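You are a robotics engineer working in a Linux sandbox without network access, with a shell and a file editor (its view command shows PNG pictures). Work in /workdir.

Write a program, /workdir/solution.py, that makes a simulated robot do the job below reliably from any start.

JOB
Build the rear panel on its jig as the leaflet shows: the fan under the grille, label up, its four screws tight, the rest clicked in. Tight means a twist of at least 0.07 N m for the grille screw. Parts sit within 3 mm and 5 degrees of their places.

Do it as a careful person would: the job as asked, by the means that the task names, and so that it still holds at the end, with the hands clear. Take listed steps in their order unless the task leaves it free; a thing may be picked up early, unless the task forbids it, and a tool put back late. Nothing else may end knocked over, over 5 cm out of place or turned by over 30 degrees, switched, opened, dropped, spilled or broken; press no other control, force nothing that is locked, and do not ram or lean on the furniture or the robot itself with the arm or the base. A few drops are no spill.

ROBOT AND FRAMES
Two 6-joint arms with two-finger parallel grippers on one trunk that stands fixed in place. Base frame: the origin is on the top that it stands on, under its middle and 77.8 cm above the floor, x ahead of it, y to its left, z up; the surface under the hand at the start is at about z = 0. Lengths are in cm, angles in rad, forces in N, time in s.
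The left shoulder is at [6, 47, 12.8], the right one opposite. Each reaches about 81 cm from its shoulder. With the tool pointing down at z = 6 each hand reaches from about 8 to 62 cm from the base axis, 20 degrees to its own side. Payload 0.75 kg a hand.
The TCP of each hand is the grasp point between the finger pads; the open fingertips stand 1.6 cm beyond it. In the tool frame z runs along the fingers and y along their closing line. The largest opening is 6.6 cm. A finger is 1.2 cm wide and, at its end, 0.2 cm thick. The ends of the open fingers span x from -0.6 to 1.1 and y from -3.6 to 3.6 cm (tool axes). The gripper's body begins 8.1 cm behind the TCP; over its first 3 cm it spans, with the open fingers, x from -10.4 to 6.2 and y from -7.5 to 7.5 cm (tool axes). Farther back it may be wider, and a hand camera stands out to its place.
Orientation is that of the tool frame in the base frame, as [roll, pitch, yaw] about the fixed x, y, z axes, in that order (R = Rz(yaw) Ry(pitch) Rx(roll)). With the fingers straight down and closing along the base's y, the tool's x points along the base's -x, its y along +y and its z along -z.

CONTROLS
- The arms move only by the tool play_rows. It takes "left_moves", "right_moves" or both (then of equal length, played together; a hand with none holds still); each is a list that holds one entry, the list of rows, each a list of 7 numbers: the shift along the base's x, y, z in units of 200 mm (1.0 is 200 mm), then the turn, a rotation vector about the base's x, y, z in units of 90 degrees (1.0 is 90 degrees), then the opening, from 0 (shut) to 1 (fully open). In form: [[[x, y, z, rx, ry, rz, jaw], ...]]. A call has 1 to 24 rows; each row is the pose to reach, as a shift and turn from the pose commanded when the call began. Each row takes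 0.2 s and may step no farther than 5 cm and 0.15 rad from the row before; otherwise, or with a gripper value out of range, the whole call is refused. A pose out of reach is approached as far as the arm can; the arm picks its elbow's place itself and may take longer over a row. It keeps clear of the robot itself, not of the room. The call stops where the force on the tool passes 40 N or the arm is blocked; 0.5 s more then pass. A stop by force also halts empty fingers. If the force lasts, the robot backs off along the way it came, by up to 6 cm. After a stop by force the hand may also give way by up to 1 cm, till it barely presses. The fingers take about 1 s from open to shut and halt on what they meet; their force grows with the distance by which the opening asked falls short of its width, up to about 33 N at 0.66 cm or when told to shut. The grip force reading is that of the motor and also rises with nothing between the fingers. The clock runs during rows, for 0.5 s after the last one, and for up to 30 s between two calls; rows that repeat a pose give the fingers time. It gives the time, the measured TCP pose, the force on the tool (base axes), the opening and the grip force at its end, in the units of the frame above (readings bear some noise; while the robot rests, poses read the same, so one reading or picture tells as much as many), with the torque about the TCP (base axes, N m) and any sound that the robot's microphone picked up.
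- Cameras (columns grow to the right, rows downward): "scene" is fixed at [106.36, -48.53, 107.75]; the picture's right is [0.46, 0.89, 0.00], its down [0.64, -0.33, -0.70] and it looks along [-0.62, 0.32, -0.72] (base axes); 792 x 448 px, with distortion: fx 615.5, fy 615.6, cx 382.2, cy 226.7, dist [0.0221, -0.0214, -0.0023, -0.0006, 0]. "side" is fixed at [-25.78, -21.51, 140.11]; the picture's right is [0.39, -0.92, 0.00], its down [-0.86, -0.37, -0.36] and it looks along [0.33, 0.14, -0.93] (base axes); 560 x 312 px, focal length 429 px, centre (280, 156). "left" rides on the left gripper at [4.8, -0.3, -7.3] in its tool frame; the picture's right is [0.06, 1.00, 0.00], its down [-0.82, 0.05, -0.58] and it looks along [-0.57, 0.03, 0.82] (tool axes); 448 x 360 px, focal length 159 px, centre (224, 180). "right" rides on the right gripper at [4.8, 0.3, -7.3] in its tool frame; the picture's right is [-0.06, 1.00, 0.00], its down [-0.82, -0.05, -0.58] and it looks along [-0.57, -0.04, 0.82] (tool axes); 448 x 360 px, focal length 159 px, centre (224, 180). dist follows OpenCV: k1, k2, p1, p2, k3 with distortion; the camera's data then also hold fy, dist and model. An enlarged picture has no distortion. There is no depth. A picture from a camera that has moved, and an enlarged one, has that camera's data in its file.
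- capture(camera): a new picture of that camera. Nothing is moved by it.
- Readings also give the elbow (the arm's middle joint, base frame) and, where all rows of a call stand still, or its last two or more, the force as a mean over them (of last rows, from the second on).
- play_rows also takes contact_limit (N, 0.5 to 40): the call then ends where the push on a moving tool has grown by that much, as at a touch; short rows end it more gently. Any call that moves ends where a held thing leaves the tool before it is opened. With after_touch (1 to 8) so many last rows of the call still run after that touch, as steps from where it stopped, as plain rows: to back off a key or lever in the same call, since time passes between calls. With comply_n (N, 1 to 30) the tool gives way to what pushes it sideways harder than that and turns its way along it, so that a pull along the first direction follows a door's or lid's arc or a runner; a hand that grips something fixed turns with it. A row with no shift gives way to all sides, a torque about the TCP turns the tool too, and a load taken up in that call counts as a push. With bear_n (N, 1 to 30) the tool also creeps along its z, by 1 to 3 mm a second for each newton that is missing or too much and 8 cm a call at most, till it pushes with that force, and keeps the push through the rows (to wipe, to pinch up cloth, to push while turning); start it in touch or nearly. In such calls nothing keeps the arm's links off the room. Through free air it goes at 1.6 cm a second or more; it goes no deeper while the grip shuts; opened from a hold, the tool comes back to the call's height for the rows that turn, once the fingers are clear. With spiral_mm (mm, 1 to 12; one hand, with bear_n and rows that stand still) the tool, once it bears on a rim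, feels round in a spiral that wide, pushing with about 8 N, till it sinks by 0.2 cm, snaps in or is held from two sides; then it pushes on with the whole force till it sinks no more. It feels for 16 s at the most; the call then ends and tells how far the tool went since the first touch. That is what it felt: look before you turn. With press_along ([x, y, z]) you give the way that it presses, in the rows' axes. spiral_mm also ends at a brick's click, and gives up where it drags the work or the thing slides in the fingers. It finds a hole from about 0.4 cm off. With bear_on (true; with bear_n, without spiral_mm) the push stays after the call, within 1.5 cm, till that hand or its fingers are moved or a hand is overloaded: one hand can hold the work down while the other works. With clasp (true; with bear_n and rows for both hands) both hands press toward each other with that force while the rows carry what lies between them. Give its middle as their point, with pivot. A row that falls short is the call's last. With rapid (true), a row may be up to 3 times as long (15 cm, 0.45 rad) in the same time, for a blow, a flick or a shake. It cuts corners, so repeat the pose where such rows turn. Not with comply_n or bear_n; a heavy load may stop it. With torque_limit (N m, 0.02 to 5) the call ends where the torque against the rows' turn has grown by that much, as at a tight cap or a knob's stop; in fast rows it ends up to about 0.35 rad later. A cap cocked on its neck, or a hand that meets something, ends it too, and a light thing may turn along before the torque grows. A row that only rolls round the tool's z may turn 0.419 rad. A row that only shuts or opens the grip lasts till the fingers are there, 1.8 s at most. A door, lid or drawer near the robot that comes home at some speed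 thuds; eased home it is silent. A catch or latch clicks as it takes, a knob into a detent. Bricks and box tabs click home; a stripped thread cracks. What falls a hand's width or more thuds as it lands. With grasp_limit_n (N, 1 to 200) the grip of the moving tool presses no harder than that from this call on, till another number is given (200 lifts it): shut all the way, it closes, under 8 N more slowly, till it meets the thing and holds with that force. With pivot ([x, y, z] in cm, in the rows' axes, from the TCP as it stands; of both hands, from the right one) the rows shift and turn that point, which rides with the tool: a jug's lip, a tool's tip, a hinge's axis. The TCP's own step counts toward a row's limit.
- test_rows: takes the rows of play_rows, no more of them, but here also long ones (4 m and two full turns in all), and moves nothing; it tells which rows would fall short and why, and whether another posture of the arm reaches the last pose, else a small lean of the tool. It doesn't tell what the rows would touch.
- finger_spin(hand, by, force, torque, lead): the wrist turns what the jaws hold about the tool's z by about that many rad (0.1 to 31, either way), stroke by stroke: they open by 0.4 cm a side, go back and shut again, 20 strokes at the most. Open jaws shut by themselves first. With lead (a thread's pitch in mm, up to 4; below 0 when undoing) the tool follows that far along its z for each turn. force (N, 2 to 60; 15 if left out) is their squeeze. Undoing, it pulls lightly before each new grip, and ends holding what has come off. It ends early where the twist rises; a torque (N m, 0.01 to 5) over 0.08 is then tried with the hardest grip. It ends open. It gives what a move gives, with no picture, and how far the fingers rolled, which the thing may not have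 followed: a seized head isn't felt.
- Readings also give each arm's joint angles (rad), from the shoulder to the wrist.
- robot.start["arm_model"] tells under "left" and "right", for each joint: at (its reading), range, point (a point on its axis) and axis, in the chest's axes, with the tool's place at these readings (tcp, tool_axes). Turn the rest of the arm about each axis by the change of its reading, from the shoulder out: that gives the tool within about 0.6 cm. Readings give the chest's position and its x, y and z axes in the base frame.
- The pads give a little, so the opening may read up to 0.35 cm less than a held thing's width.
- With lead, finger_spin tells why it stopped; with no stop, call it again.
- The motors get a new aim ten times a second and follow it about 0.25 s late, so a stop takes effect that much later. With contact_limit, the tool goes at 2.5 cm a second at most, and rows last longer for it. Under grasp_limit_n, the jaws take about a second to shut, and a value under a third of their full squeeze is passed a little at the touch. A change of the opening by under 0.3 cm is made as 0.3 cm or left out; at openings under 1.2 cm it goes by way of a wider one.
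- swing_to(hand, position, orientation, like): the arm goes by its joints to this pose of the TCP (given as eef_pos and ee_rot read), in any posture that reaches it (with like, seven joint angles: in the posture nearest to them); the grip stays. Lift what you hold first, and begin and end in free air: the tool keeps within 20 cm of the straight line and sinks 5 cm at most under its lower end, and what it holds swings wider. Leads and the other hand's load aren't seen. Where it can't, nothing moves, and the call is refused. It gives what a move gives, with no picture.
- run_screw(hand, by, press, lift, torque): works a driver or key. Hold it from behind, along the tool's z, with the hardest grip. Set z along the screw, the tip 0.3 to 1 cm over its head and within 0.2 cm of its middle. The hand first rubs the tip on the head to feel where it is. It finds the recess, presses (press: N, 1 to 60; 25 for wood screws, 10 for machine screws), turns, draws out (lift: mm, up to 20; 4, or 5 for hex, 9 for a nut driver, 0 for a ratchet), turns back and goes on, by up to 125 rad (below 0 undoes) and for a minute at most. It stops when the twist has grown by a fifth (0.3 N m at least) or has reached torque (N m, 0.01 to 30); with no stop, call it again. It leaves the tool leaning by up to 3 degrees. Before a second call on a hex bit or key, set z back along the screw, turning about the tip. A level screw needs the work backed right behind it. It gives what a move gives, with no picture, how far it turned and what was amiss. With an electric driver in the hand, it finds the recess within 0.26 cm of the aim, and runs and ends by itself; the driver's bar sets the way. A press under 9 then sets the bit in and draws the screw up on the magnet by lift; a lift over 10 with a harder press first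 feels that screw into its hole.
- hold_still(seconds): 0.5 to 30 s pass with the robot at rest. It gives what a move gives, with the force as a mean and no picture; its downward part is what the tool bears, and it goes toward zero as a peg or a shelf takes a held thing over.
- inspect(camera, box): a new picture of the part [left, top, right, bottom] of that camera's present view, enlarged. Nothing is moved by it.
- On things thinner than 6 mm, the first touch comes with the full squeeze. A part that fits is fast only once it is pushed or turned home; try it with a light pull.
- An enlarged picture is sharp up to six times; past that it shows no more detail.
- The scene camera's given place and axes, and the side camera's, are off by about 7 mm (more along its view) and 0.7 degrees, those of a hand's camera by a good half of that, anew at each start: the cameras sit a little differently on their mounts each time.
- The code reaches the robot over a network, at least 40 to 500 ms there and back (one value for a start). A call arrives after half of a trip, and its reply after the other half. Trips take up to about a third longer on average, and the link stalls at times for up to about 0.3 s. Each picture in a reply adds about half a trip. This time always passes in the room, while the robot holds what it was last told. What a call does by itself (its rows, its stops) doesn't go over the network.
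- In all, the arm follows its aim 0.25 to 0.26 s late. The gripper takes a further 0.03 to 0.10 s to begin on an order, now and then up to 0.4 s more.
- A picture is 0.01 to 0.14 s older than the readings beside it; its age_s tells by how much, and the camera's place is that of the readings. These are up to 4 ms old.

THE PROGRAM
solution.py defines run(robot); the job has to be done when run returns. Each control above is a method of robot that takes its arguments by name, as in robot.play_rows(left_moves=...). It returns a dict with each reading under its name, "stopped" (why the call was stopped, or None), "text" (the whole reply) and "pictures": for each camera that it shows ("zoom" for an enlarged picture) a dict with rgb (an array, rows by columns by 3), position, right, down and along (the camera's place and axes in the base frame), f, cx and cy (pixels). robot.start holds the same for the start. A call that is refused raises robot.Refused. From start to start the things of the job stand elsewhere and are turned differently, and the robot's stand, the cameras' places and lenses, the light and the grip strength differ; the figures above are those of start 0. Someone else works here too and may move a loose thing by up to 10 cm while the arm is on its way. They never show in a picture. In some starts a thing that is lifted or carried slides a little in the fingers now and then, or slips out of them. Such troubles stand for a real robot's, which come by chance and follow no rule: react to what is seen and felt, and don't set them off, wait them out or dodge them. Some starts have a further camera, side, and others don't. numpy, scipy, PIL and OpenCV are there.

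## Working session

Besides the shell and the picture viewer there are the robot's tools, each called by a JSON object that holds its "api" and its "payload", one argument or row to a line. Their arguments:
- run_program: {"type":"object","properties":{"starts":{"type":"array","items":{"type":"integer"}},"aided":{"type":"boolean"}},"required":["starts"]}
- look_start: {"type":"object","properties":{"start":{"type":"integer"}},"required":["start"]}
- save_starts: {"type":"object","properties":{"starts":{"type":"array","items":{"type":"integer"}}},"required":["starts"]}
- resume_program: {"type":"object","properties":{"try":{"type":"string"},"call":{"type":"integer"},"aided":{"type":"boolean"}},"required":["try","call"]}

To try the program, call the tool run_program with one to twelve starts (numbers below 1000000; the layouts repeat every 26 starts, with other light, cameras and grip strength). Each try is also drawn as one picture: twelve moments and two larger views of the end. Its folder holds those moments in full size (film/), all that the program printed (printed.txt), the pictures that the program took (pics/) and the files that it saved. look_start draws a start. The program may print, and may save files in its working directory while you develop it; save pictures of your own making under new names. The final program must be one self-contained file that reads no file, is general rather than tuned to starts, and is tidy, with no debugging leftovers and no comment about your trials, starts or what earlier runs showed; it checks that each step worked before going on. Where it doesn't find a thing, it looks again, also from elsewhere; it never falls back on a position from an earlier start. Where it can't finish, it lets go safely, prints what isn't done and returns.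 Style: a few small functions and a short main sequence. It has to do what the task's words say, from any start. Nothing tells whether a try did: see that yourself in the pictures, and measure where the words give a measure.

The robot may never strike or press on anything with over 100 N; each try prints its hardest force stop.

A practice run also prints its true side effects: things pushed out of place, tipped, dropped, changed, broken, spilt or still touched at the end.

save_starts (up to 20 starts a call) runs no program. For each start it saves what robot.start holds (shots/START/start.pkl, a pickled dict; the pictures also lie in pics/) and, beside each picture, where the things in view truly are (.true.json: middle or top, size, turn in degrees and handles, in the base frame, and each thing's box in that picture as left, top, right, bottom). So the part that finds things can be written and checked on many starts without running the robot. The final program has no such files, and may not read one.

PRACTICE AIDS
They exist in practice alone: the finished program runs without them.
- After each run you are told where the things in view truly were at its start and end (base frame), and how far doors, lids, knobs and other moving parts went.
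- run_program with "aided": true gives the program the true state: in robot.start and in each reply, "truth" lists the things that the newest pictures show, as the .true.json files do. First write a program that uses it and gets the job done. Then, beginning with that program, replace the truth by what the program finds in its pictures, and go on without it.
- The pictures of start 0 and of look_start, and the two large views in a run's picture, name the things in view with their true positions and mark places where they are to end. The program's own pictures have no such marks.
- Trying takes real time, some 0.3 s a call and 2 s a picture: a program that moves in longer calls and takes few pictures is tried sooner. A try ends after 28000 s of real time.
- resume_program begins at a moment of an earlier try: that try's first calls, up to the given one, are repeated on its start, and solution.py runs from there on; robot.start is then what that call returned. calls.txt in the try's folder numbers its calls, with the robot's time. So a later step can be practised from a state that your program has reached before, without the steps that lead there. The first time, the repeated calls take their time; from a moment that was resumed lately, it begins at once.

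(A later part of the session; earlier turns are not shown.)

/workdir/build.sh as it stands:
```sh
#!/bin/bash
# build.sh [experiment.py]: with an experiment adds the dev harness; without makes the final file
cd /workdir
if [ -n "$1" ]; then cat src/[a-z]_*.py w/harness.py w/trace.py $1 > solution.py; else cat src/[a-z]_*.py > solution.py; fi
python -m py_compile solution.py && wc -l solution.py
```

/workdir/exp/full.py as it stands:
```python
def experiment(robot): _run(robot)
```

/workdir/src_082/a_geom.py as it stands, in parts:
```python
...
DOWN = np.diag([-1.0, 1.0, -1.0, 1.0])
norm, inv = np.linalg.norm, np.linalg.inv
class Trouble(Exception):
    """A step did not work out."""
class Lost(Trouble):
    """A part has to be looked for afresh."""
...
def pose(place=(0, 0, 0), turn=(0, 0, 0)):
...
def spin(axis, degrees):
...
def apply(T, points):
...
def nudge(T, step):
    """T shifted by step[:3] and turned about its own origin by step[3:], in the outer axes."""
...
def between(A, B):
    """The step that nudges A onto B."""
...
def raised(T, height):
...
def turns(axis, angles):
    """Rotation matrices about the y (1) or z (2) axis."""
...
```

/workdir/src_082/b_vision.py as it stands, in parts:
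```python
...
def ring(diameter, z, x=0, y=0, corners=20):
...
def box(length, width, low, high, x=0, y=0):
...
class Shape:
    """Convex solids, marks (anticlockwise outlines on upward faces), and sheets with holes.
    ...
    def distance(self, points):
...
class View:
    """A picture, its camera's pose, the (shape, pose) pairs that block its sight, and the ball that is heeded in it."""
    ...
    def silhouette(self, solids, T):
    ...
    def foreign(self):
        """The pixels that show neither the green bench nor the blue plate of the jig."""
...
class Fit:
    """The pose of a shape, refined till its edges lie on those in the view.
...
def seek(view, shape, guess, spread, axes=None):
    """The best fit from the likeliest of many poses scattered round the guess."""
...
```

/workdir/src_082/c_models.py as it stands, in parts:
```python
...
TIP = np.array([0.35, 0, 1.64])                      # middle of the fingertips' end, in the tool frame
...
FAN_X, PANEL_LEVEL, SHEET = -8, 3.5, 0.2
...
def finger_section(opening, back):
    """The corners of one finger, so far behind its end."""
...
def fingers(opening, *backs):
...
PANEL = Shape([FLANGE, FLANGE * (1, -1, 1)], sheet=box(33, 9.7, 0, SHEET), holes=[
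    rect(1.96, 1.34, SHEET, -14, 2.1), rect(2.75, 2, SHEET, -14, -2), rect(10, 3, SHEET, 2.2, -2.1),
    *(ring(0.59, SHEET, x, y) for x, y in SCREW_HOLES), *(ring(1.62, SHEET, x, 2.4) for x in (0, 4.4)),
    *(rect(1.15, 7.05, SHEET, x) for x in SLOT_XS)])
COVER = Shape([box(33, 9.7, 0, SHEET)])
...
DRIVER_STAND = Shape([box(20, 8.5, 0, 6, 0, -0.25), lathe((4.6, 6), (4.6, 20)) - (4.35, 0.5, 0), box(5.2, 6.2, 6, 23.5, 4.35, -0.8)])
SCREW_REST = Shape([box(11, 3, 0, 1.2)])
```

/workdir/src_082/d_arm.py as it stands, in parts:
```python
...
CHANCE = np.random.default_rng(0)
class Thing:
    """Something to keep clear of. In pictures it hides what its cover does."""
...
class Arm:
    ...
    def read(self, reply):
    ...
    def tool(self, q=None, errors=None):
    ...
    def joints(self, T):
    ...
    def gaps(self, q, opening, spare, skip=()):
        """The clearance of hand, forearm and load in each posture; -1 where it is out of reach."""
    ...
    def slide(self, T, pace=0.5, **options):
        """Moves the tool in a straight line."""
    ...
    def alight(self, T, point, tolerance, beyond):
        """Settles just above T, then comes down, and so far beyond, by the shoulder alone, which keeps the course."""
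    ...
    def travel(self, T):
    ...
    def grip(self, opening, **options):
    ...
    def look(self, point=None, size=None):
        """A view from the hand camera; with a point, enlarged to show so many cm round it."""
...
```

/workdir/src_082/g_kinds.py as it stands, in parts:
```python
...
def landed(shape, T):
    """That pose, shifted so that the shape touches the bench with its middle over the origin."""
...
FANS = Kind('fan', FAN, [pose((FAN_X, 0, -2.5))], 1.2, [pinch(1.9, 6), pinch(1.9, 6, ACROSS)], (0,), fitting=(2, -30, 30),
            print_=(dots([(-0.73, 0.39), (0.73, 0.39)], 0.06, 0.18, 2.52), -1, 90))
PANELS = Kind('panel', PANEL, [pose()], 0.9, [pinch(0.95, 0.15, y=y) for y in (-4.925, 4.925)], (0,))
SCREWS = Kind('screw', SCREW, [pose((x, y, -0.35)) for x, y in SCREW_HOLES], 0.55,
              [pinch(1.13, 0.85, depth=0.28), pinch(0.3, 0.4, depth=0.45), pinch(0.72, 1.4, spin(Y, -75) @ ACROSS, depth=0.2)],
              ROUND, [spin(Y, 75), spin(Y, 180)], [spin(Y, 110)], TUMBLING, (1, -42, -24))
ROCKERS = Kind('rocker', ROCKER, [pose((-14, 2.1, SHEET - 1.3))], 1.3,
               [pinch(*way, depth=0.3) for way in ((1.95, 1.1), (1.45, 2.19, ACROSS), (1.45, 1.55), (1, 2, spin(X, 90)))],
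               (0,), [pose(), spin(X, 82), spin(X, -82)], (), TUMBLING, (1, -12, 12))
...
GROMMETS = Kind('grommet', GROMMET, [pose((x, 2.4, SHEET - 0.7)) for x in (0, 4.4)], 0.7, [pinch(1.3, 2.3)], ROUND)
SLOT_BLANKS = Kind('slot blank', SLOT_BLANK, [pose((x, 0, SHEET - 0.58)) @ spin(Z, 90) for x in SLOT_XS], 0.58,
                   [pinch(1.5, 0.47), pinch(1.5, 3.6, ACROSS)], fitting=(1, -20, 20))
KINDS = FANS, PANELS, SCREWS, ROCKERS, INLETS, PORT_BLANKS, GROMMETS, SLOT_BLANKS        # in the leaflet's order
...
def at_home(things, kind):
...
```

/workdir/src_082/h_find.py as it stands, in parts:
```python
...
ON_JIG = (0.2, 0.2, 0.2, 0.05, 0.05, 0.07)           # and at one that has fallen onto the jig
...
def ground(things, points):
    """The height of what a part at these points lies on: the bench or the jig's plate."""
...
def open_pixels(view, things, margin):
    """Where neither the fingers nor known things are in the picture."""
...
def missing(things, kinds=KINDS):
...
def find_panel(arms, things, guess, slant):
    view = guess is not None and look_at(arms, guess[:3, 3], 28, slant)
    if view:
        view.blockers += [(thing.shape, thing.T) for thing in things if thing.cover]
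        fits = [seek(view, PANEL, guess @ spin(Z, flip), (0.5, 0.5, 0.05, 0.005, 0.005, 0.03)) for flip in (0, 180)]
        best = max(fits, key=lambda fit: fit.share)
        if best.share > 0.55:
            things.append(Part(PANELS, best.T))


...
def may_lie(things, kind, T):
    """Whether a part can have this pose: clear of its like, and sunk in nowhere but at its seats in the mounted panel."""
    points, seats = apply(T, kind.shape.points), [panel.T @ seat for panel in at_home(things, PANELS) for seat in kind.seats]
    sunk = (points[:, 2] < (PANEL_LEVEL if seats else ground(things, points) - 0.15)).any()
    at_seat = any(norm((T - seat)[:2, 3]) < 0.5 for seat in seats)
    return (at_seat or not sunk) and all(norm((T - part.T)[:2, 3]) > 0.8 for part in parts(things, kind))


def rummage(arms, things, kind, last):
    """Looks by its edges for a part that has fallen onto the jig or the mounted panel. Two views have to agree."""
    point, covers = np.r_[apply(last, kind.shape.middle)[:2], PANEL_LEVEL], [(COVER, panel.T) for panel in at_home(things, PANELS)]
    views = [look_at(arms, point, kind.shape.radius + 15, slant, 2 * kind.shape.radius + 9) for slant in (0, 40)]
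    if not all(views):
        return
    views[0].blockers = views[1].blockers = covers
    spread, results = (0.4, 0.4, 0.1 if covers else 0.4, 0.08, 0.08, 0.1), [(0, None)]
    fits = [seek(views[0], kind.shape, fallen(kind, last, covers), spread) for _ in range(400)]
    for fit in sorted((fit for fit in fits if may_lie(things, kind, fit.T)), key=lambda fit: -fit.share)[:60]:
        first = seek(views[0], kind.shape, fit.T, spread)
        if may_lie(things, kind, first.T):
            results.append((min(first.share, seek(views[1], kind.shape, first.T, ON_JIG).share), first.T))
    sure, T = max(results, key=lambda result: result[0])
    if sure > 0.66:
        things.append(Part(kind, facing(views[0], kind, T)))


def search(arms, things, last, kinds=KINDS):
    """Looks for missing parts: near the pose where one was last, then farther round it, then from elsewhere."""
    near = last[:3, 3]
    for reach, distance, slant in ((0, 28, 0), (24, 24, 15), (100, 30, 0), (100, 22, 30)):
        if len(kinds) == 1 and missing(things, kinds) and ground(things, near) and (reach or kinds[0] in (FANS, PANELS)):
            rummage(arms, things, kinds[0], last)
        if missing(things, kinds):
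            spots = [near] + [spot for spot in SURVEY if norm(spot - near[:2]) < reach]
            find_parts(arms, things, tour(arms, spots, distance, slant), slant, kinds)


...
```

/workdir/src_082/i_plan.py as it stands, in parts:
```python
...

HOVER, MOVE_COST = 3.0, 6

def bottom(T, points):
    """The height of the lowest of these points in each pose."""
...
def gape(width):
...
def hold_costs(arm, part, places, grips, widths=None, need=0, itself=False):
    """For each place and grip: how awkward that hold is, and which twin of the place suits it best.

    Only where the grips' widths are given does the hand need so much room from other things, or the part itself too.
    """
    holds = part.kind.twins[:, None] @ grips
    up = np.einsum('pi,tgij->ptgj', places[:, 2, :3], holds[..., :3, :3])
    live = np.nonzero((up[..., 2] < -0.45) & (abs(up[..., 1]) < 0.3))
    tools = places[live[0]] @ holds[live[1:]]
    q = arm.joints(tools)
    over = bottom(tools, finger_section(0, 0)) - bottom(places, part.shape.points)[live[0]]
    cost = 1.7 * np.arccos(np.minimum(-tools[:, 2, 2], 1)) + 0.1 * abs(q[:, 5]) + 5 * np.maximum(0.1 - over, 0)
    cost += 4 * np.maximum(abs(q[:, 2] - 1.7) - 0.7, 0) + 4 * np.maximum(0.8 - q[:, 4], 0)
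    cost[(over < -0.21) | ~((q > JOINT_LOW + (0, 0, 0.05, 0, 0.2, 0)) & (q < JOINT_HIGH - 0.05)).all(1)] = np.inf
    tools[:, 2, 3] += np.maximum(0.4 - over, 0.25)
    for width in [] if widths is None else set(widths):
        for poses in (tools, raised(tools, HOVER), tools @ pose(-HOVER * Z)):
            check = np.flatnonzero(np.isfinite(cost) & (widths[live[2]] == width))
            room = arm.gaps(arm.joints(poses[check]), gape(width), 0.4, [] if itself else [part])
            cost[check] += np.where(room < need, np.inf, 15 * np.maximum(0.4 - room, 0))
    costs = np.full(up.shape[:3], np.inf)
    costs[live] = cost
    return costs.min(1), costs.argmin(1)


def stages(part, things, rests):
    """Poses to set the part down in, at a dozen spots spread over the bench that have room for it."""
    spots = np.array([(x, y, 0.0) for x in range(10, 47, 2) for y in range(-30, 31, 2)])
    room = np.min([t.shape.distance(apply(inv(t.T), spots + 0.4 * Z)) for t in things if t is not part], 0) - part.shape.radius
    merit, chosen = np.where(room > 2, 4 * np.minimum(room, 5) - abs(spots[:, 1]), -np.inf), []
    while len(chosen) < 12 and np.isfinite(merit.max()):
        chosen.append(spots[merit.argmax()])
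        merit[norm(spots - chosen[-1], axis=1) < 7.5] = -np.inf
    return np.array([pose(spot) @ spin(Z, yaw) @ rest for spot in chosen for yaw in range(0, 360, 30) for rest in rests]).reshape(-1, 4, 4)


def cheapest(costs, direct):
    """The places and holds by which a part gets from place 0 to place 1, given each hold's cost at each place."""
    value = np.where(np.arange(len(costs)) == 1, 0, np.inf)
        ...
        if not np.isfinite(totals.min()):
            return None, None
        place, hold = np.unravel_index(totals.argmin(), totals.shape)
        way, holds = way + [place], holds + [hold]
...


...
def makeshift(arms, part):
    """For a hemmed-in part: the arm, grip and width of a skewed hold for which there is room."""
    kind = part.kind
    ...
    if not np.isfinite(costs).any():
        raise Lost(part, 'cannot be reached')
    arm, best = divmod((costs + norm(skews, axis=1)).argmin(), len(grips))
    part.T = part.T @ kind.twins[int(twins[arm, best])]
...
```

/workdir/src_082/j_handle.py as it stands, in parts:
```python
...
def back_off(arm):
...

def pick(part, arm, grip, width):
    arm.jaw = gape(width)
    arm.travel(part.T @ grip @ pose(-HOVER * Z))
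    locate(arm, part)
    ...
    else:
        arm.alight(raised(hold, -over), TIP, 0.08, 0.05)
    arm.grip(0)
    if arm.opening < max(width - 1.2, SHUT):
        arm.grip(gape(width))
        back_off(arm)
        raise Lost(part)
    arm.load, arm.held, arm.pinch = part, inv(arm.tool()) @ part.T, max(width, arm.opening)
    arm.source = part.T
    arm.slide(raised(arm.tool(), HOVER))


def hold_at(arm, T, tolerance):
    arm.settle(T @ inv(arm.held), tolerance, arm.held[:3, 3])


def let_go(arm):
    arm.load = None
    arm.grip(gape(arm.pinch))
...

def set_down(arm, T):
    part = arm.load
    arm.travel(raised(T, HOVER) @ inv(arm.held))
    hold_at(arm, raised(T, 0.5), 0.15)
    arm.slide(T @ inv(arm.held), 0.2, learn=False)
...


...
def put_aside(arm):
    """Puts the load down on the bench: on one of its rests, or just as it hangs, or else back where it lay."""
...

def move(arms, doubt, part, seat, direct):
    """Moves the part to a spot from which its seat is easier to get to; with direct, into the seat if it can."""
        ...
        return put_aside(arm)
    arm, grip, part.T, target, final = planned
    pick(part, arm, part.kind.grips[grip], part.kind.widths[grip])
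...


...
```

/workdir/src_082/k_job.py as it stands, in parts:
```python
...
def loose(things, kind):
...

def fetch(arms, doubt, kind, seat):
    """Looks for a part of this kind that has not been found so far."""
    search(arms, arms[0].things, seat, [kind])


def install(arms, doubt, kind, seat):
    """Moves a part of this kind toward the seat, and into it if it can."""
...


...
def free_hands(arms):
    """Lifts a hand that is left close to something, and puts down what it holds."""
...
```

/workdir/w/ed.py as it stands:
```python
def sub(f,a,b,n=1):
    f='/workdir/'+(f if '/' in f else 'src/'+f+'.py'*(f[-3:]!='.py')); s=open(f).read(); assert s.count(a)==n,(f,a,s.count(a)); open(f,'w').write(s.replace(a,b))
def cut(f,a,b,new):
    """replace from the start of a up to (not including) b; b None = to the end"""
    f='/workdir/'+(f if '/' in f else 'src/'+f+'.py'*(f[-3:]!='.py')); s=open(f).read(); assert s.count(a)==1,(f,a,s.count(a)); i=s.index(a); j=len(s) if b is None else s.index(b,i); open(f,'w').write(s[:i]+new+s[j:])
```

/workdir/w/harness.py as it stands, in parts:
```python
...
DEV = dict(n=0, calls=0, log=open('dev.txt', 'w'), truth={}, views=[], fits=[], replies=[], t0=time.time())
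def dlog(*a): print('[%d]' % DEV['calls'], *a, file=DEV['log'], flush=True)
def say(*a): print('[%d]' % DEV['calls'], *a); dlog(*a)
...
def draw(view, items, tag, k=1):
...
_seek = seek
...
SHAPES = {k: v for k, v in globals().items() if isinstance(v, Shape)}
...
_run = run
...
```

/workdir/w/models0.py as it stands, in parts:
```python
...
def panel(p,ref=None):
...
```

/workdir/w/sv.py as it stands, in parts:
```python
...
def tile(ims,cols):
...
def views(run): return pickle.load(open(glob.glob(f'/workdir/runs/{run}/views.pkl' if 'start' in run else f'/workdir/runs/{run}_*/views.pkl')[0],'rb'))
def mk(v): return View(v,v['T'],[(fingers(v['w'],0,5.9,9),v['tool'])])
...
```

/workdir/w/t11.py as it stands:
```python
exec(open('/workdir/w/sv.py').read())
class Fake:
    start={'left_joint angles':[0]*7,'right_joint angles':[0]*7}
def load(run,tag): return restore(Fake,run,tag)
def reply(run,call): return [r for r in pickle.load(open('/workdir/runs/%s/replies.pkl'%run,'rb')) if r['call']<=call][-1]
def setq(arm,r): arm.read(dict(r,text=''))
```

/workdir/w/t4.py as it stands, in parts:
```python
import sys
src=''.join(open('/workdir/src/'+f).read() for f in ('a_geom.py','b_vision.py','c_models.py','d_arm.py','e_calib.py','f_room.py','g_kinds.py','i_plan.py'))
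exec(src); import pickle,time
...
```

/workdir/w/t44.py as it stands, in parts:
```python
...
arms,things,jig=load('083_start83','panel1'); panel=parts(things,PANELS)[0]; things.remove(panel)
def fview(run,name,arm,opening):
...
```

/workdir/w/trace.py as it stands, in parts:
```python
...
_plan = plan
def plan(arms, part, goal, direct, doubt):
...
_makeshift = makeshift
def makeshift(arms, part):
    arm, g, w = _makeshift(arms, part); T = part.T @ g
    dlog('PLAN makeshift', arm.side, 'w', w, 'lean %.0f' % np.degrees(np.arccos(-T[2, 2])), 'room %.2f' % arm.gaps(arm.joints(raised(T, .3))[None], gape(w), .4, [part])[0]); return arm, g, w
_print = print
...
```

View /workdir/w/m.png

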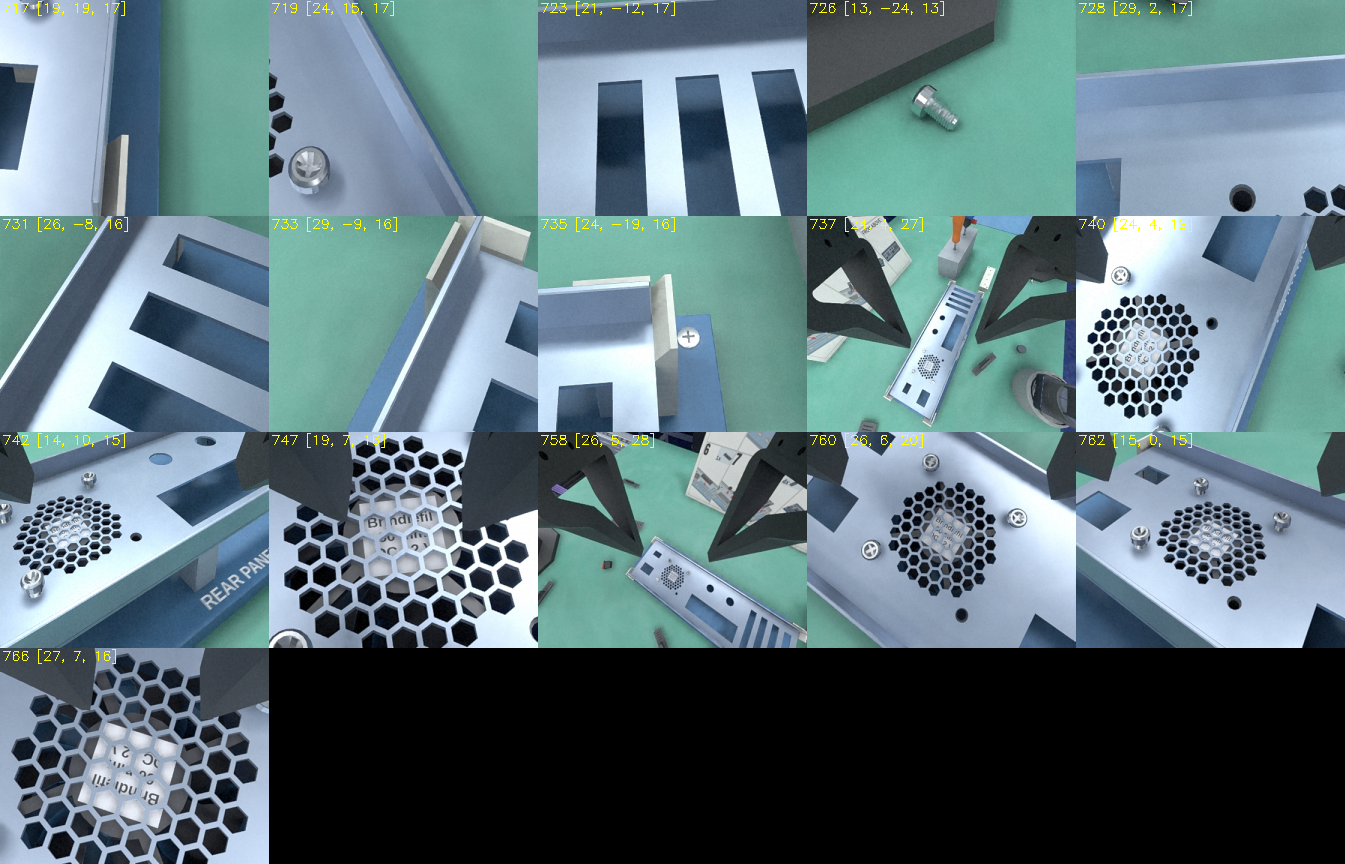

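```bash
cd /workdir; cat w/sv.py | head -30; cat > w/t46.py <<'EOF'
__name__='x'
exec(open('/workdir/w/t44.py').read())
import glob,sys
R='082_start83'; L=arms[0]
if sys.argv[1]=='a':
  S=[]
  for r in sorted(glob.glob('/workdir/runs/077_*')+glob.glob('/workdir/runs/068_*')+glob.glob('/workdir/runs/081_*')):
    V=pickle.load(open(r+'/views.pkl','rb'))
    F=[f for f in pickle.load(open(r+'/fits.pkl','rb')) if f['shape']=='panel' and f['args'] and np.array_equal(f['args'][0],(0.5, 0.5, 0.05, 0.005, 0.005, 0.03))]
    for a,b in zip(F[::2],F[1::2]):
        o=[]
        for f in sorted((a,b),key=lambda f:-f['share']):
            v=mk(V[f['view']]); v.blockers+=[(SHAPES[n.upper()],T) for n,T in f['blockers'] if n.upper() in SHAPES]
            o.append(round(float(Fit(v,PANEL,f['T'],(.1,.1,.05,.005,.005,.01),(3,3)).crosswise),2))
        S.append(tuple(o))
  _print(sorted(S))
else:
  v=fview(R,'228_left',L,6.6); v.blockers=[]; true=np.array([34.81,3.38,3.15]); sig=float(sys.argv[1]); t0=time.time()
  last=pose((32.4,2.5,6))@spin(Z,-91); spread=(.4,.4,.4,.08,.08,.1); fits=[]
  for i in range(400):
    T=last@pose(turn=CHANCE.normal(0,(sig,.12,.12)))
    T=pose((*CHANCE.normal(last[:2,3],1.5),CHANCE.uniform(0,3.5)))@landed(PANEL,T)
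    fits.append(_seek(v,PANEL,T,spread))
  fits=sorted((f for f in fits if may_lie(things,PANELS,f.T)),key=lambda f:-f.share)[:60]
  second=[_seek(v,PANEL,f.T,spread) for f in fits]
  _print(sig,'%.0f s'%(time.time()-t0),[('%.2f %.2f %.1f'%(f.share,f.crosswise,norm(apply(f.T,PANEL.middle)-true)),may_lie(things,PANELS,f.T)) for f in sorted(second,key=lambda f:-f.share)[:8]])
EOF
export OMP_NUM_THREADS=1; for a in a 0.18 0.35 0.5; do python w/t46.py $a & done; wait; nproc
```

```text
import os,json,glob,sys;os.chdir('/tmp')
exec(open('/workdir/solution.py').read())
seek=_seek;np.set_printoptions(precision=2,suppress=True,linewidth=200)
def show(im,f='/workdir/w/m.png'): Image.fromarray(im).save(f)
def tile(ims,cols):
    H=max(i.shape[0] for i in ims);W=max(i.shape[1] for i in ims);o=np.zeros((H*((len(ims)+cols-1)//cols),W*cols,3),np.uint8)
    for k,i in enumerate(ims):o[k//cols*H:k//cols*H+i.shape[0],k%cols*W:k%cols*W+i.shape[1]]=i
    return o
def overlay(v,items,k=1,px=3,gamma=.75,crop=None):
    im=cv2.resize((255*(v.rgb/255.)**gamma).astype(np.uint8),None,fx=k,fy=k,interpolation=cv2.INTER_CUBIC);U=[]
    for (sh,T),col in zip(items,[(255,0,0),(255,255,0),(0,0,255),(255,0,255)]*9):
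        P,_=sh.visible_edges(v,T,px);uv=((v.project(apply(T,P))+0.5)*k).astype(int);im[uv[:,1],uv[:,0]]=col;U.append(uv)
    if crop and len(U[0]):
        c=np.clip((U[0].min(0)+U[0].max(0))//2-crop//2,0,np.array(im.shape[1::-1])-crop);im=im[c[1]:c[1]+crop,c[0]:c[0]+crop]
    return np.ascontiguousarray(im[::-1,::-1])
def views(run): return pickle.load(open(glob.glob(f'/workdir/runs/{run}/views.pkl' if 'start' in run else f'/workdir/runs/{run}_*/views.pkl')[0],'rb'))
def mk(v): return View(v,v['T'],[(fingers(v['w'],0,5.9,9),v['tool'])])
def plot(series,title='',W=260,H=200,ylim=None):
    im=np.full((H,W,3),255,np.uint8);xs=np.concatenate([s[0] for s in series]);ys=np.concatenate([s[1] for s in series])
    x0,x1=xs.min(),xs.max();y0,y1=ylim or (ys.min(),ys.max());X=lambda x:int(5+(x-x0)/(x1-x0+1e-9)*(W-10));Y=lambda y:int(H-5-(y-y0)/(y1-y0+1e-9)*(H-20))
    st=next(s for s in (.01,.02,.05,.1,.2,.5,1,2,5,10,20,50,100,1000) if (y1-y0)/s<8)
    for y in np.arange(np.ceil(y0/st)*st,y1,st): cv2.line(im,(0,Y(y)),(W,Y(y)),(200,200,200));cv2.putText(im,'%g'%round(y,3),(0,Y(y)),0,.35,(0,0,0))
    if x0<0<x1: cv2.line(im,(X(0),0),(X(0),H),(200,200,200))
    for x,y,c in series:
        for a,b in zip(x,y): cv2.circle(im,(X(a),Y(b)),1,dict(k=(0,0,0),b=(0,0,255),r=(255,0,0),g=(0,160,0))[c],-1)
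    cv2.putText(im,title,(40,10),0,.4,(0,0,0));return im
[(0.96, 0.39), (0.97, 0.36), (0.97, 0.37), (0.97, 0.39), (0.97, 0.39), (0.97, 0.39), (0.97, 0.43), (0.97, 0.43), (0.97, 0.45), (0.98, 0.38), (0.98, 0.38), (0.98, 0.39), (0.98, 0.4), (0.98, 0.4), (0.98, 0.41), (0.98, 0.41), (0.98, 0.42), (0.98, 0.43), (0.98, 0.44), (0.98, 0.44), (0.98, 0.47), (0.99, 0.42), (0.99, 0.43), (0.99, 0.43), (0.99, 0.43), (0.99, 0.44), (0.99, 0.45), (0.99, 0.45), (0.99, 0.45), (0.99, 0.45), (0.99, 0.46), (0.99, 0.47), (0.99, 0.49), (0.99, 0.49), (0.99, 0.51), (1.0, 0.42), (1.0, 0.47), (1.0, 0.49), (1.0, 0.49)]
0.18 82 s [('0.83 0.72 0.0', False), ('0.83 0.70 0.0', True), ('0.83 0.72 0.0', True), ('0.83 0.69 0.0', True), ('0.82 0.69 0.0', False), ('0.76 0.42 1.2', False), ('0.76 0.44 1.1', False), ('0.76 0.40 1.1', False)]
0.35 84 s [('0.84 0.71 0.0', True), ('0.84 0.71 0.0', False), ('0.83 0.70 0.0', True), ('0.83 0.70 0.0', True), ('0.83 0.72 0.0', True), ('0.83 0.70 0.1', False), ('0.76 0.39 1.3', False), ('0.75 0.41 1.1', False)]
0.5 91 s [('0.84 0.71 0.0', True), ('0.84 0.71 0.0', True), ('0.83 0.72 0.1', True), ('0.83 0.72 0.0', True), ('0.83 0.72 0.0', True), ('0.82 0.71 0.1', True), ('0.81 0.71 0.1', True), ('0.76 0.49 1.0', False)]
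1
```

```bash
cd /workdir; grep -n "class Lost" -A8 src/a_geom.py; grep -n "^def " -A3 src/a_geom.py | sed -n 1,75p
```

```text
26:class Lost(Trouble):
27-    """A part has to be looked for afresh."""
28-
29-    def __init__(self, part, why='is not where it was'):
30-        super().__init__('the %s %s' % (part.kind.name, why))
31-        self.part = part
32-
33-
34-def pose(place=(0, 0, 0), turn=(0, 0, 0)):
34:def pose(place=(0, 0, 0), turn=(0, 0, 0)):
35-    T = np.eye(4)
36-    T[:3, :3], T[:3, 3] = cv2.Rodrigues(np.array(turn, float))[0], place
37-    return T
--
40:def spin(axis, degrees):
41-    return pose(turn=np.radians(degrees) * axis)
42-
43-
44:def apply(T, points):
45-    return np.asarray(points, float) @ T[:3, :3].T + T[:3, 3]
46-
47-
48:def nudge(T, step):
49-    """T shifted by step[:3] and turned about its own origin by step[3:], in the outer axes."""
50-    out = pose(turn=step[3:]) @ T
51-    out[:3, 3] = T[:3, 3] + step[:3]
--
55:def between(A, B):
56-    """The step that nudges A onto B."""
57-    return np.r_[B[:3, 3] - A[:3, 3], Rotation.from_matrix(B[:3, :3] @ A[:3, :3].T).as_rotvec()]
58-
--
60:def raised(T, height):
61-    return pose(height * Z) @ T
62-
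63-
64:def heading(vector):
65-    return np.degrees(np.arctan2(vector[1], vector[0]))
66-
67-
68:def turns(axis, angles):
69-    """Rotation matrices about the y (1) or z (2) axis."""
70-    R = np.zeros(np.shape(angles) + (3, 3))
71-    i, j = (axis + 1) % 3, (axis + 2) % 3
--
86:def shoulder(sign):
87-    return np.array([6.0, -47 * sign, 12.8])
88-
89-
90:def forward(q, sign):
91-    """Tool poses, elbows and wrists for joint angles (..., 6); sign is 1 right, -1 left."""
92-    upper = turns(2, sign * q[..., 0]) @ turns(1, q[..., 1])
93-    fore = upper @ turns(1, q[..., 2])
--
102:def inverse(T, sign):
103-    """Elbow-up joint angles for tool poses (..., 4, 4)."""
104-    x, y, z = np.moveaxis(T[..., :3, 3] - HAND * T[..., :3, 2] - shoulder(sign), -1, 0)
105-    upper, crook = norm(UPPER_ARM), np.arctan2(UPPER_ARM[0], UPPER_ARM[2])
```

```bash
cd /workdir; python - <<'EOF'
exec(open('/workdir/w/ed.py').read())
# panel: strict flat fit, crosswise in rummage, rummage anywhere
sub('h_find',"        if best.share > 0.55:\n","        if best.share > 0.55 and best.crosswise > 0.75:\n")
sub('h_find',"""    \"\"\"A guess at how a part lies that has fallen from its last pose: on the jig, on the mounted panel or in its hole.\"\"\"""",
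"""    \"\"\"A guess at how a part lies that has fallen from its last pose: on other things, on the mounted panel or in its hole.\"\"\"""")
sub('h_find',"""    sunk = (points[:, 2] < (PANEL_LEVEL if seats else ground(things, points) - 0.15)).any()
""","""    sunk = (points[:, 2] < ground(things, points) * (PANEL_LEVEL + SHEET if seats else 1) - 0.25).any()
""")
cut('h_find',"def rummage(arms","    views = [look_at",'''def rummage(arms, things, kind, last):
    """Looks by its edges for a part that has fallen onto other things. Two views have to agree."""
    middle = apply(last, kind.shape.middle)
    covers = [(COVER, panel.T) for panel in at_home(things, PANELS) if ground(things, middle)]
    point = np.r_[middle[:2], PANEL_LEVEL]
''')
sub('h_find',"""            results.append((min(first.share, seek(views[1], kind.shape, first.T, ON_JIG).share), first.T))
""","""            second = seek(views[1], kind.shape, first.T, ON_JIG)
            results.append((min(first.share, first.crosswise + 0.1, second.share), first.T))
""")
sub('h_find',"""    near = last[:3, 3]
    for reach""","""    near = last[:3, 3]
    things[:] = [thing for thing in things if thing.shape is not STRAY]
    for reach""")
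sub('h_find',"""        if len(kinds) == 1 and missing(things, kinds) and ground(things, near) and (reach or kinds[0] in (FANS, PANELS)):""",
"""        if len(kinds) == 1 and missing(things, kinds) and (reach or ground(things, near) and kinds[0] in (FANS, PANELS)):""")
sub('c_models',"SCREW_REST = Shape([box(11, 3, 0, 1.2)])","SCREW_REST = Shape([box(11, 3, 0, 1.2)])\nSTRAY = Shape([box(3, 3, 0, 1)])                     # marks a spot where something unknown lies")
cut('k_job',"def fetch(","def install(",'''def fetch(arms, doubt, kind, seat):
    """Looks again for the parts that have not been found so far."""
    search(arms, arms[0].things, seat)


''')
sub('i_plan',"(abs(up[..., 1]) < 0.3))","(abs(up[..., 1]) < (0.3 if len(part.kind.rests) > 1 else 0.75)))")
# makeshift returns None; shove
sub('i_plan','''of a skewed hold for which there is room."""''','''of a skewed hold for which there is room, or None."""''')
sub('i_plan',"        raise Lost(part, 'cannot be reached')\n","        return None\n")
open('/workdir/src/i_plan.py','a').write('''

def nudging(arms, part):
    """For a hemmed-in part: the arm, the hand's pose in its frame and the way of a push that frees it best, or None."""
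    count, level = 20000, bottom(part.T, part.shape.points)
    bearing, behind, aside, *lean = CHANCE.uniform((0, 0, -0.3, -0.35, -0.9), (2 * np.pi, part.shape.radius + 1.2, 0.3, 0.35, 0.9), (count, 5)).T
    frames = turns(2, bearing)
    ways, tools = SHOVE * frames[..., 1], np.tile(np.eye(4), (count, 1, 1))
    tools[:, :3, :3] = frames @ Rotation.from_euler('xyz', np.c_[np.transpose(lean), 0 * aside]).as_matrix() @ turns(2, np.pi * (np.arange(count) % 2)) @ DOWN[:3, :3]
    tools[:, :3, 3] = part.middle() + aside[:, None] * frames[..., 0] - behind[:, None] * frames[..., 1] - tools[:, :3, :3] @ TIP
    tools[:, 2, 3] += level + 0.1 - bottom(tools, finger_section(0, 0))
    return None
''')
EOF
sed -n 68,84p src/a_geom.py; sed -n 1,25p src/a_geom.py
```

```text
def turns(axis, angles):
    """Rotation matrices about the y (1) or z (2) axis."""
    R = np.zeros(np.shape(angles) + (3, 3))
    i, j = (axis + 1) % 3, (axis + 2) % 3
    R[..., axis, axis] = 1
    R[..., i, i] = R[..., j, j] = np.cos(angles)
    R[..., j, i] = np.sin(angles)
    R[..., i, j] = -np.sin(angles)
    return R


# ---------------------------------------------------------------- kinematics

UPPER_ARM, FOREARM, HAND = np.array([6.0, 0, 30]), 30.0, 20.0
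JOINT_LOW = np.array([-1.5, -1.75, 0.45, -3.0, 0.25, -3.0])
JOINT_HIGH = np.array([2.1, 1.19, 3.05, 3.0, 2.16, 3.0])

"""Builds the rear panel on its jig with two arms and their hand cameras.

Lengths are in cm, angles in rad unless a name says degrees, poses are 4 x 4 matrices.
"""
from collections import Counter
from contextlib import suppress
from itertools import compress, product

import cv2
import numpy as np
from scipy.optimize import least_squares
from scipy.spatial import ConvexHull
from scipy.spatial.transform import Rotation

# ---------------------------------------------------------------- geometry

X, Y, Z = np.eye(3)
DOWN = np.diag([-1.0, 1.0, -1.0, 1.0])
norm, inv = np.linalg.norm, np.linalg.inv


class Trouble(Exception):
    """A step did not work out."""
```

```bash
cd /workdir; python - <<'EOF'
exec(open('/workdir/w/ed.py').read())
cut('i_plan',"def nudging(",None,'''def best_push(arms, part):
    """For a hemmed-in part: the arm, the hand's pose in its frame and the way of the push that frees it best, or None."""
    level, pushes = bottom(part.T, part.shape.points), [(np.inf, None)]
    outline = apply(part.T, part.kind.skin) * (1, 1, 0) + (level + 0.4) * Z
    choices = np.array(list(product((-0.25, 0, 0.25), np.arange(0.6, part.shape.radius + 1.3, 0.3), (-20, 0, 20), range(-45, 46, 15), (0, 180))))
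    stances = np.array([pose((aside, -behind, 0)) @ spin(X, tilt) @ spin(Y, lean) @ spin(Z, flip) @ DOWN @ pose(-TIP)
                        for aside, behind, tilt, lean, flip in choices])
    stances[:, 2, 3] += level + 0.4 - bottom(stances, finger_section(0, 0))
    for arm, bearing in product(arms, range(0, 360, 15)):
        frame = pose(part.middle() * (1, 1, 0)) @ spin(Z, bearing)
        tools, way = frame @ stances, PUSH * frame[:3, 1]
        free = [room_at(outline + share * way, arm.things, part).min() for share in (0, 0.3, 0.6, 1)]
        if min(free) > min(free[0], 0.3) - 0.05:
            room = np.array([arm.gaps(arm.joints(poses), 0, 0.4, skip) for poses, skip in (
                (tools, []), (tools @ pose(-HOVER * Z), []), (pose(way / 2) @ tools, [part]), (pose(way) @ tools, [part]))])
            costs = abs(choices) @ (2, 1, 0.04, 0.02, 0) + np.where(room < 0.05, np.inf, 15 * np.maximum(0.4 - room, 0)).sum(0)
            pushes.append((costs.min() - 1.5 * min(free[-1], 4), (arm, inv(part.T) @ raised(tools[costs.argmin()], -0.3), way)))
    return min(pushes, key=lambda push: push[0])[1]
''')
sub('i_plan',"HOVER, MOVE_COST = 3.0, 6","HOVER, PUSH, MOVE_COST = 3.0, 4.0, 6")
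sub('i_plan','''def stages(part''','''def room_at(points, things, part):
    """How far each of these points is from all things but the part."""
    return np.min([thing.shape.distance(apply(inv(thing.T), points)) for thing in things if thing is not part], 0)


def stages(part''')
sub('i_plan',"np.min([t.shape.distance(apply(inv(t.T), spots + 0.4 * Z)) for t in things if t is not part], 0) - part","room_at(spots + 0.4 * Z, things, part) - part")
cut('j_handle',"def pick(part","    arm.travel(part.T @ grip",'''def reach_for(part, arm, grip):
    """Brings the hand to this pose in the part's frame, as the part is seen from just short of it."""
''')
sub('j_handle',"""        arm.alight(raised(hold, -over), TIP, 0.08, 0.05)
    arm.grip(0)
""","""        arm.alight(raised(hold, -over), TIP, 0.08, 0.05)


def push(part, arm, stance, way):
    \"\"\"Pushes a part along with the shut fingers.\"\"\"
    arm.jaw = 0
    reach_for(part, arm, stance)
    arm.slide(pose(way + 0.05 * Z) @ arm.tool(), 0.15, learn=False)
    back_off(arm)
    raise Lost(part, 'has been pushed into the open')


def pick(part, arm, grip, width):
    arm.jaw = gape(width)
    reach_for(part, arm, grip)
    arm.grip(0)
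""")
cut('j_handle',"def move(arms","    arm, grip, part.T, target",'''def dislodge(arms, doubt, part):
    """Gets a hemmed-in part into the open, by a skewed grip or by a push; after a failure the other way."""
    hold = makeshift(arms, part)
    if (doubt % 2 or not hold) and (shove := best_push(arms, part)):
        push(part, *shove)
    if not hold:
        raise Lost(part, 'cannot be reached')
    pick(part, *hold)
    put_aside(hold[0])


def move(arms, doubt, part, seat, direct):
    """Moves the part to a spot from which its seat is easier to get to; with direct, into the seat if it can."""
    planned = plan(arms, part, seat, direct, doubt)
    if not planned:
        return dislodge(arms, doubt, part)
''')
sub('j_handle',"""def set_down(arm, T):
    part = arm.load
    arm.travel(raised(T, HOVER) @ inv(arm.held))
""","""def check_vacant(arm, T):
    \"\"\"Looks whether something has been put where the load is to go, and marks such a spot; two of them at most.\"\"\"
    view, shape = arm.look(), arm.load.shape
    spot = pose(apply(T, shape.middle) * (1, 1, 0))
    bench = view.silhouette([ring(2 * shape.radius + 2, 0.4)], spot) & open_pixels(view, arm.things, 11)
    if (bench & view.foreign()).sum() > 100 and sum(thing.shape is STRAY for thing in arm.things) < 2:
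        arm.things.append(Thing(STRAY, spot, []))
        raise Trouble('something lies where the %s is to be put down' % arm.load.kind.name)


def set_down(arm, T):
    part = arm.load
    arm.travel(raised(T, HOVER) @ inv(arm.held))
    check_vacant(arm, T)
""")
# trace
sub('w/trace.py',"""    arm, g, w = _makeshift(arms, part); T = part.T @ g
""","""    r = _makeshift(arms, part)
    if not r: dlog('PLAN no makeshift'); return r
    arm, g, w = r; T = part.T @ g
""")
open('/workdir/w/trace.py','a').write('''_best_push = best_push
def best_push(arms, part):
    t0 = time.process_time(); r = _best_push(arms, part)
    if not r: dlog('PLAN no push'); return r
    arm, g, way = r; T = part.T @ g
    dlog('PLAN push', part.kind.name, arm.side, 'tip', apply(T, TIP) - part.middle(), 'way', way, 'lean %.0f' % np.degrees(np.arccos(-T[2, 2])), 'room %.2f' % arm.gaps(arm.joints(raised(T, .3))[None], 0, .4)[0], '%.0f s' % (time.process_time() - t0)); return r
_check_vacant = check_vacant
def check_vacant(arm, T):
    try: _check_vacant(arm, T)
    finally:
        v = DEV['views'][-1]; view = View(v, v['T'], [(fingers(v['w'], 0, 5.9, 9), v['tool'])]); shape = arm.load.shape
        bench = view.silhouette([ring(2 * shape.radius + 2, 0.4)], pose(apply(T, shape.middle) * (1, 1, 0))) & open_pixels(view, arm.things, 11)
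        dlog('VACANT', arm.load.kind.name, bench.sum(), (bench & view.foreign()).sum())
        view.rgb = view.rgb.copy(); view.rgb[(cv2.dilate(bench, np.ones((3, 3))) - bench) > 0] = (0, 255, 255); view.rgb[(bench & view.foreign()) > 0] = (255, 0, 255); draw(view, [], 'vacant')
''')
EOF
./build.sh exp/full.py; cat > w/t47.py <<'EOF'
"""best_push on the Monte Carlo's hard cases and on the known layouts"""
exec(open('/workdir/w/t11.py').read())
import glob
def show_(arms,things,p,label):
    t0=time.process_time(); r=_best_push(arms,p)
    if not r: _print(label,p.kind.name,p.middle().round(1),'NO PUSH'); return
    arm,g,way=r; T=p.T@g
    _print(label,p.kind.name,p.middle().round(1),arm.side,'tip',apply(T,TIP)-p.middle(),'way',way[:2],'lean %.0f'%np.degrees(np.arccos(-T[2,2])),'room %.2f'%arm.gaps(arm.joints(raised(T,.3))[None],0,.4)[0],'%.0f s'%(time.process_time()-t0),flush=True)
for run,tag,k,xy,shift in (('083_start88','screw4',SCREWS,(4.7,-34.2),0),('083_start88','screw4',SCREWS,(4.7,-34.2),-.4),('083_start88','screw4',SCREWS,(4.7,-34.2),-.8),('081_start65','clearthejig',SCREWS,(24.6,-21.4),0),('081_start74','clearthejig',SCREWS,(20.9,3.6),0),('081_start75','rocker1',ROCKERS,(1.2,35.5),0),('081_start76','grommet2',GROMMETS,(21.4,-39.7),0),('077_start39','slotblank1',SLOT_BLANKS,(8.9,-1),0)):
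    try: arms,things,jig=load(run,tag)
    except IndexError: _print('no ck',run,tag); continue
    p=min(loose(things,k),key=lambda p:norm(p.middle()[:2]-xy)); p.T=pose((0,shift,0))@p.T; show_(arms,things,p,run)
n=0
for f in glob.glob('/workdir/w/mc*.pkl'):
    for o in pickle.load(open(f,'rb')):
        if o['o']=='FAIL' and n<14:
            arms,things,jig=load(o['run'],o['tag']); p=things[o['i']]; p.T=o['T']; n+=1
            if not _makeshift(arms,p): show_(arms,things,p,'mc gap %.1f'%o['gap'])
EOF
python w/t47.py
```

```text
1970 solution.py
083_start88 screw [  4.7 -34.2   0.4] right tip [-0.9  -0.23 -0.03] way [3.46 2.  ] lean 30 room 0.40 6 s
083_start88 screw [  4.7 -34.6   0.4] right tip [-0.93  0.01  0.11] way [3.86 1.04] lean 48 room 0.39 6 s
083_start88 screw [  4.7 -35.    0.4] NO PUSH
081_start65 screw [ 24.6 -21.4   1.4] left tip [0.39 0.52 0.01] way [-3.46 -2.  ] lean 36 room 0.35 18 s
081_start74 screw [20.9  3.6  1.4] left tip [ 0.8   0.47 -0.03] way [-3.86 -1.04] lean 30 room 0.22 20 s
081_start75 rocker [ 1.2 35.5  0.8] left tip [-1.68  0.68 -0.32] way [ 3.46 -2.  ] lean 45 room 0.32 14 s
081_start76 grommet [ 21.4 -39.7   0.8] NO PUSH
077_start39 slot blank [ 8.9 -0.9  0.8] left tip [ 0.    4.8  -0.63] way [-0. -4.] lean 15 room 0.38 54 s
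mc gap 0.2 screw [  7.8 -35.3   0.4] NO PUSH
mc gap 0.2 grommet [ 24.4 -42.3   0.8] NO PUSH
mc gap 0.3 screw [ 29.  -37.7   0.4] right tip [-0.25 -0.9   0.11] way [0. 4.] lean 48 room 0.32 9 s
```

```bash
cd /workdir; cat > exp/push.py <<'EOF'
def try_push(arms, things, part):
    r = best_push(arms, part)
    if not r: return say('no push', part.kind.name, part.middle())
    before = part.middle()
    try: push(part, *r)
    except Lost as e:
        things.remove(part); n = len(things); search(arms, things, part.T, [part.kind]); new = things[-1] if len(things) > n else None
        say(part.kind.name, before.round(1), str(e)[-12:], 'way', r[2][:2].round(1), 'moved', new and (new.middle() - before).round(1), 'plan', new and bool(_plan(arms, new, DEV['mounted'] @ new.kind.seats[0], True, 0)))
    except Trouble as e: say(part.kind.name, e); free_hands(arms)
_hold_at = hold_at
_fit_in2 = fit_in
def fit_in(arm, seat):
    if arm.load.kind is PANELS and DEV.get('drop'):
        f = DEV['drop'].pop(); part = arm.load; T = part.T.copy()
        goal = raised(nudge(T, f * between(T, seat) * (1, 1, 0, 1, 1, 1)), 6 - T[2, 3]); arm.travel(goal @ inv(arm.held)); arm.load = None; arm.grip(gape(arm.pinch)); arm.grip(0)
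        part.T = pose(CHANCE.normal(0, 1.2, 3) * (1, .4, 0)) @ part.T; say('DROPPED', f); raise Lost(part)
    _fit_in2(arm, seat)
_build2 = build
def build(arms, things, mounted):
    DEV['mounted'] = mounted
    hemmed = [p for k in KINDS[2:] for p in loose(things, k) if not _plan(arms, p, mounted @ k.seats[0], True, 0)]
    if hemmed:
        for p in hemmed: try_push(arms, things, p)
        for k in [KINDS[2 + (int(abs(arms[0].errors[0]) * 1e5) + i) % 6] for i in (0, 3)]: try_push(arms, things, loose(things, k)[0])
        return
    g = loose(things, GROMMETS)[0]; arm, grip, g.T, target, final = _plan(arms, g, mounted @ GROMMETS.seats[0], True, 0)
    pick(g, arm, GROMMETS.grips[grip], GROMMETS.widths[grip])
    other = min([p for k in KINDS[2:] for p in loose(things, k) if p is not g], key=lambda p: norm(p.middle() - g.middle())); things.remove(other)
    try: arm.travel(raised(pose((other.middle() - g.middle()) * (1, 1, 0) + (1, 0, 0)) @ arm.source, HOVER + 1) @ inv(arm.held)); check_vacant(arm, pose((other.middle() - g.middle()) * (1, 1, 0)) @ g.T); say('NOT NOTICED', other.kind.name)
    except Trouble as e: say(other.kind.name, e)
    things.append(other); put_aside(arm)
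    DEV['drop'] = [.15 + .7 * (abs(arms[0].errors[0]) * 1e4 % 1)]; DEV['until'] = 'screw'; _build2(arms, things, mounted)
def experiment(robot): DEV['limit'] = 5; _run(robot)
EOF
./build.sh exp/push.py
```

```text
2002 solution.py
```

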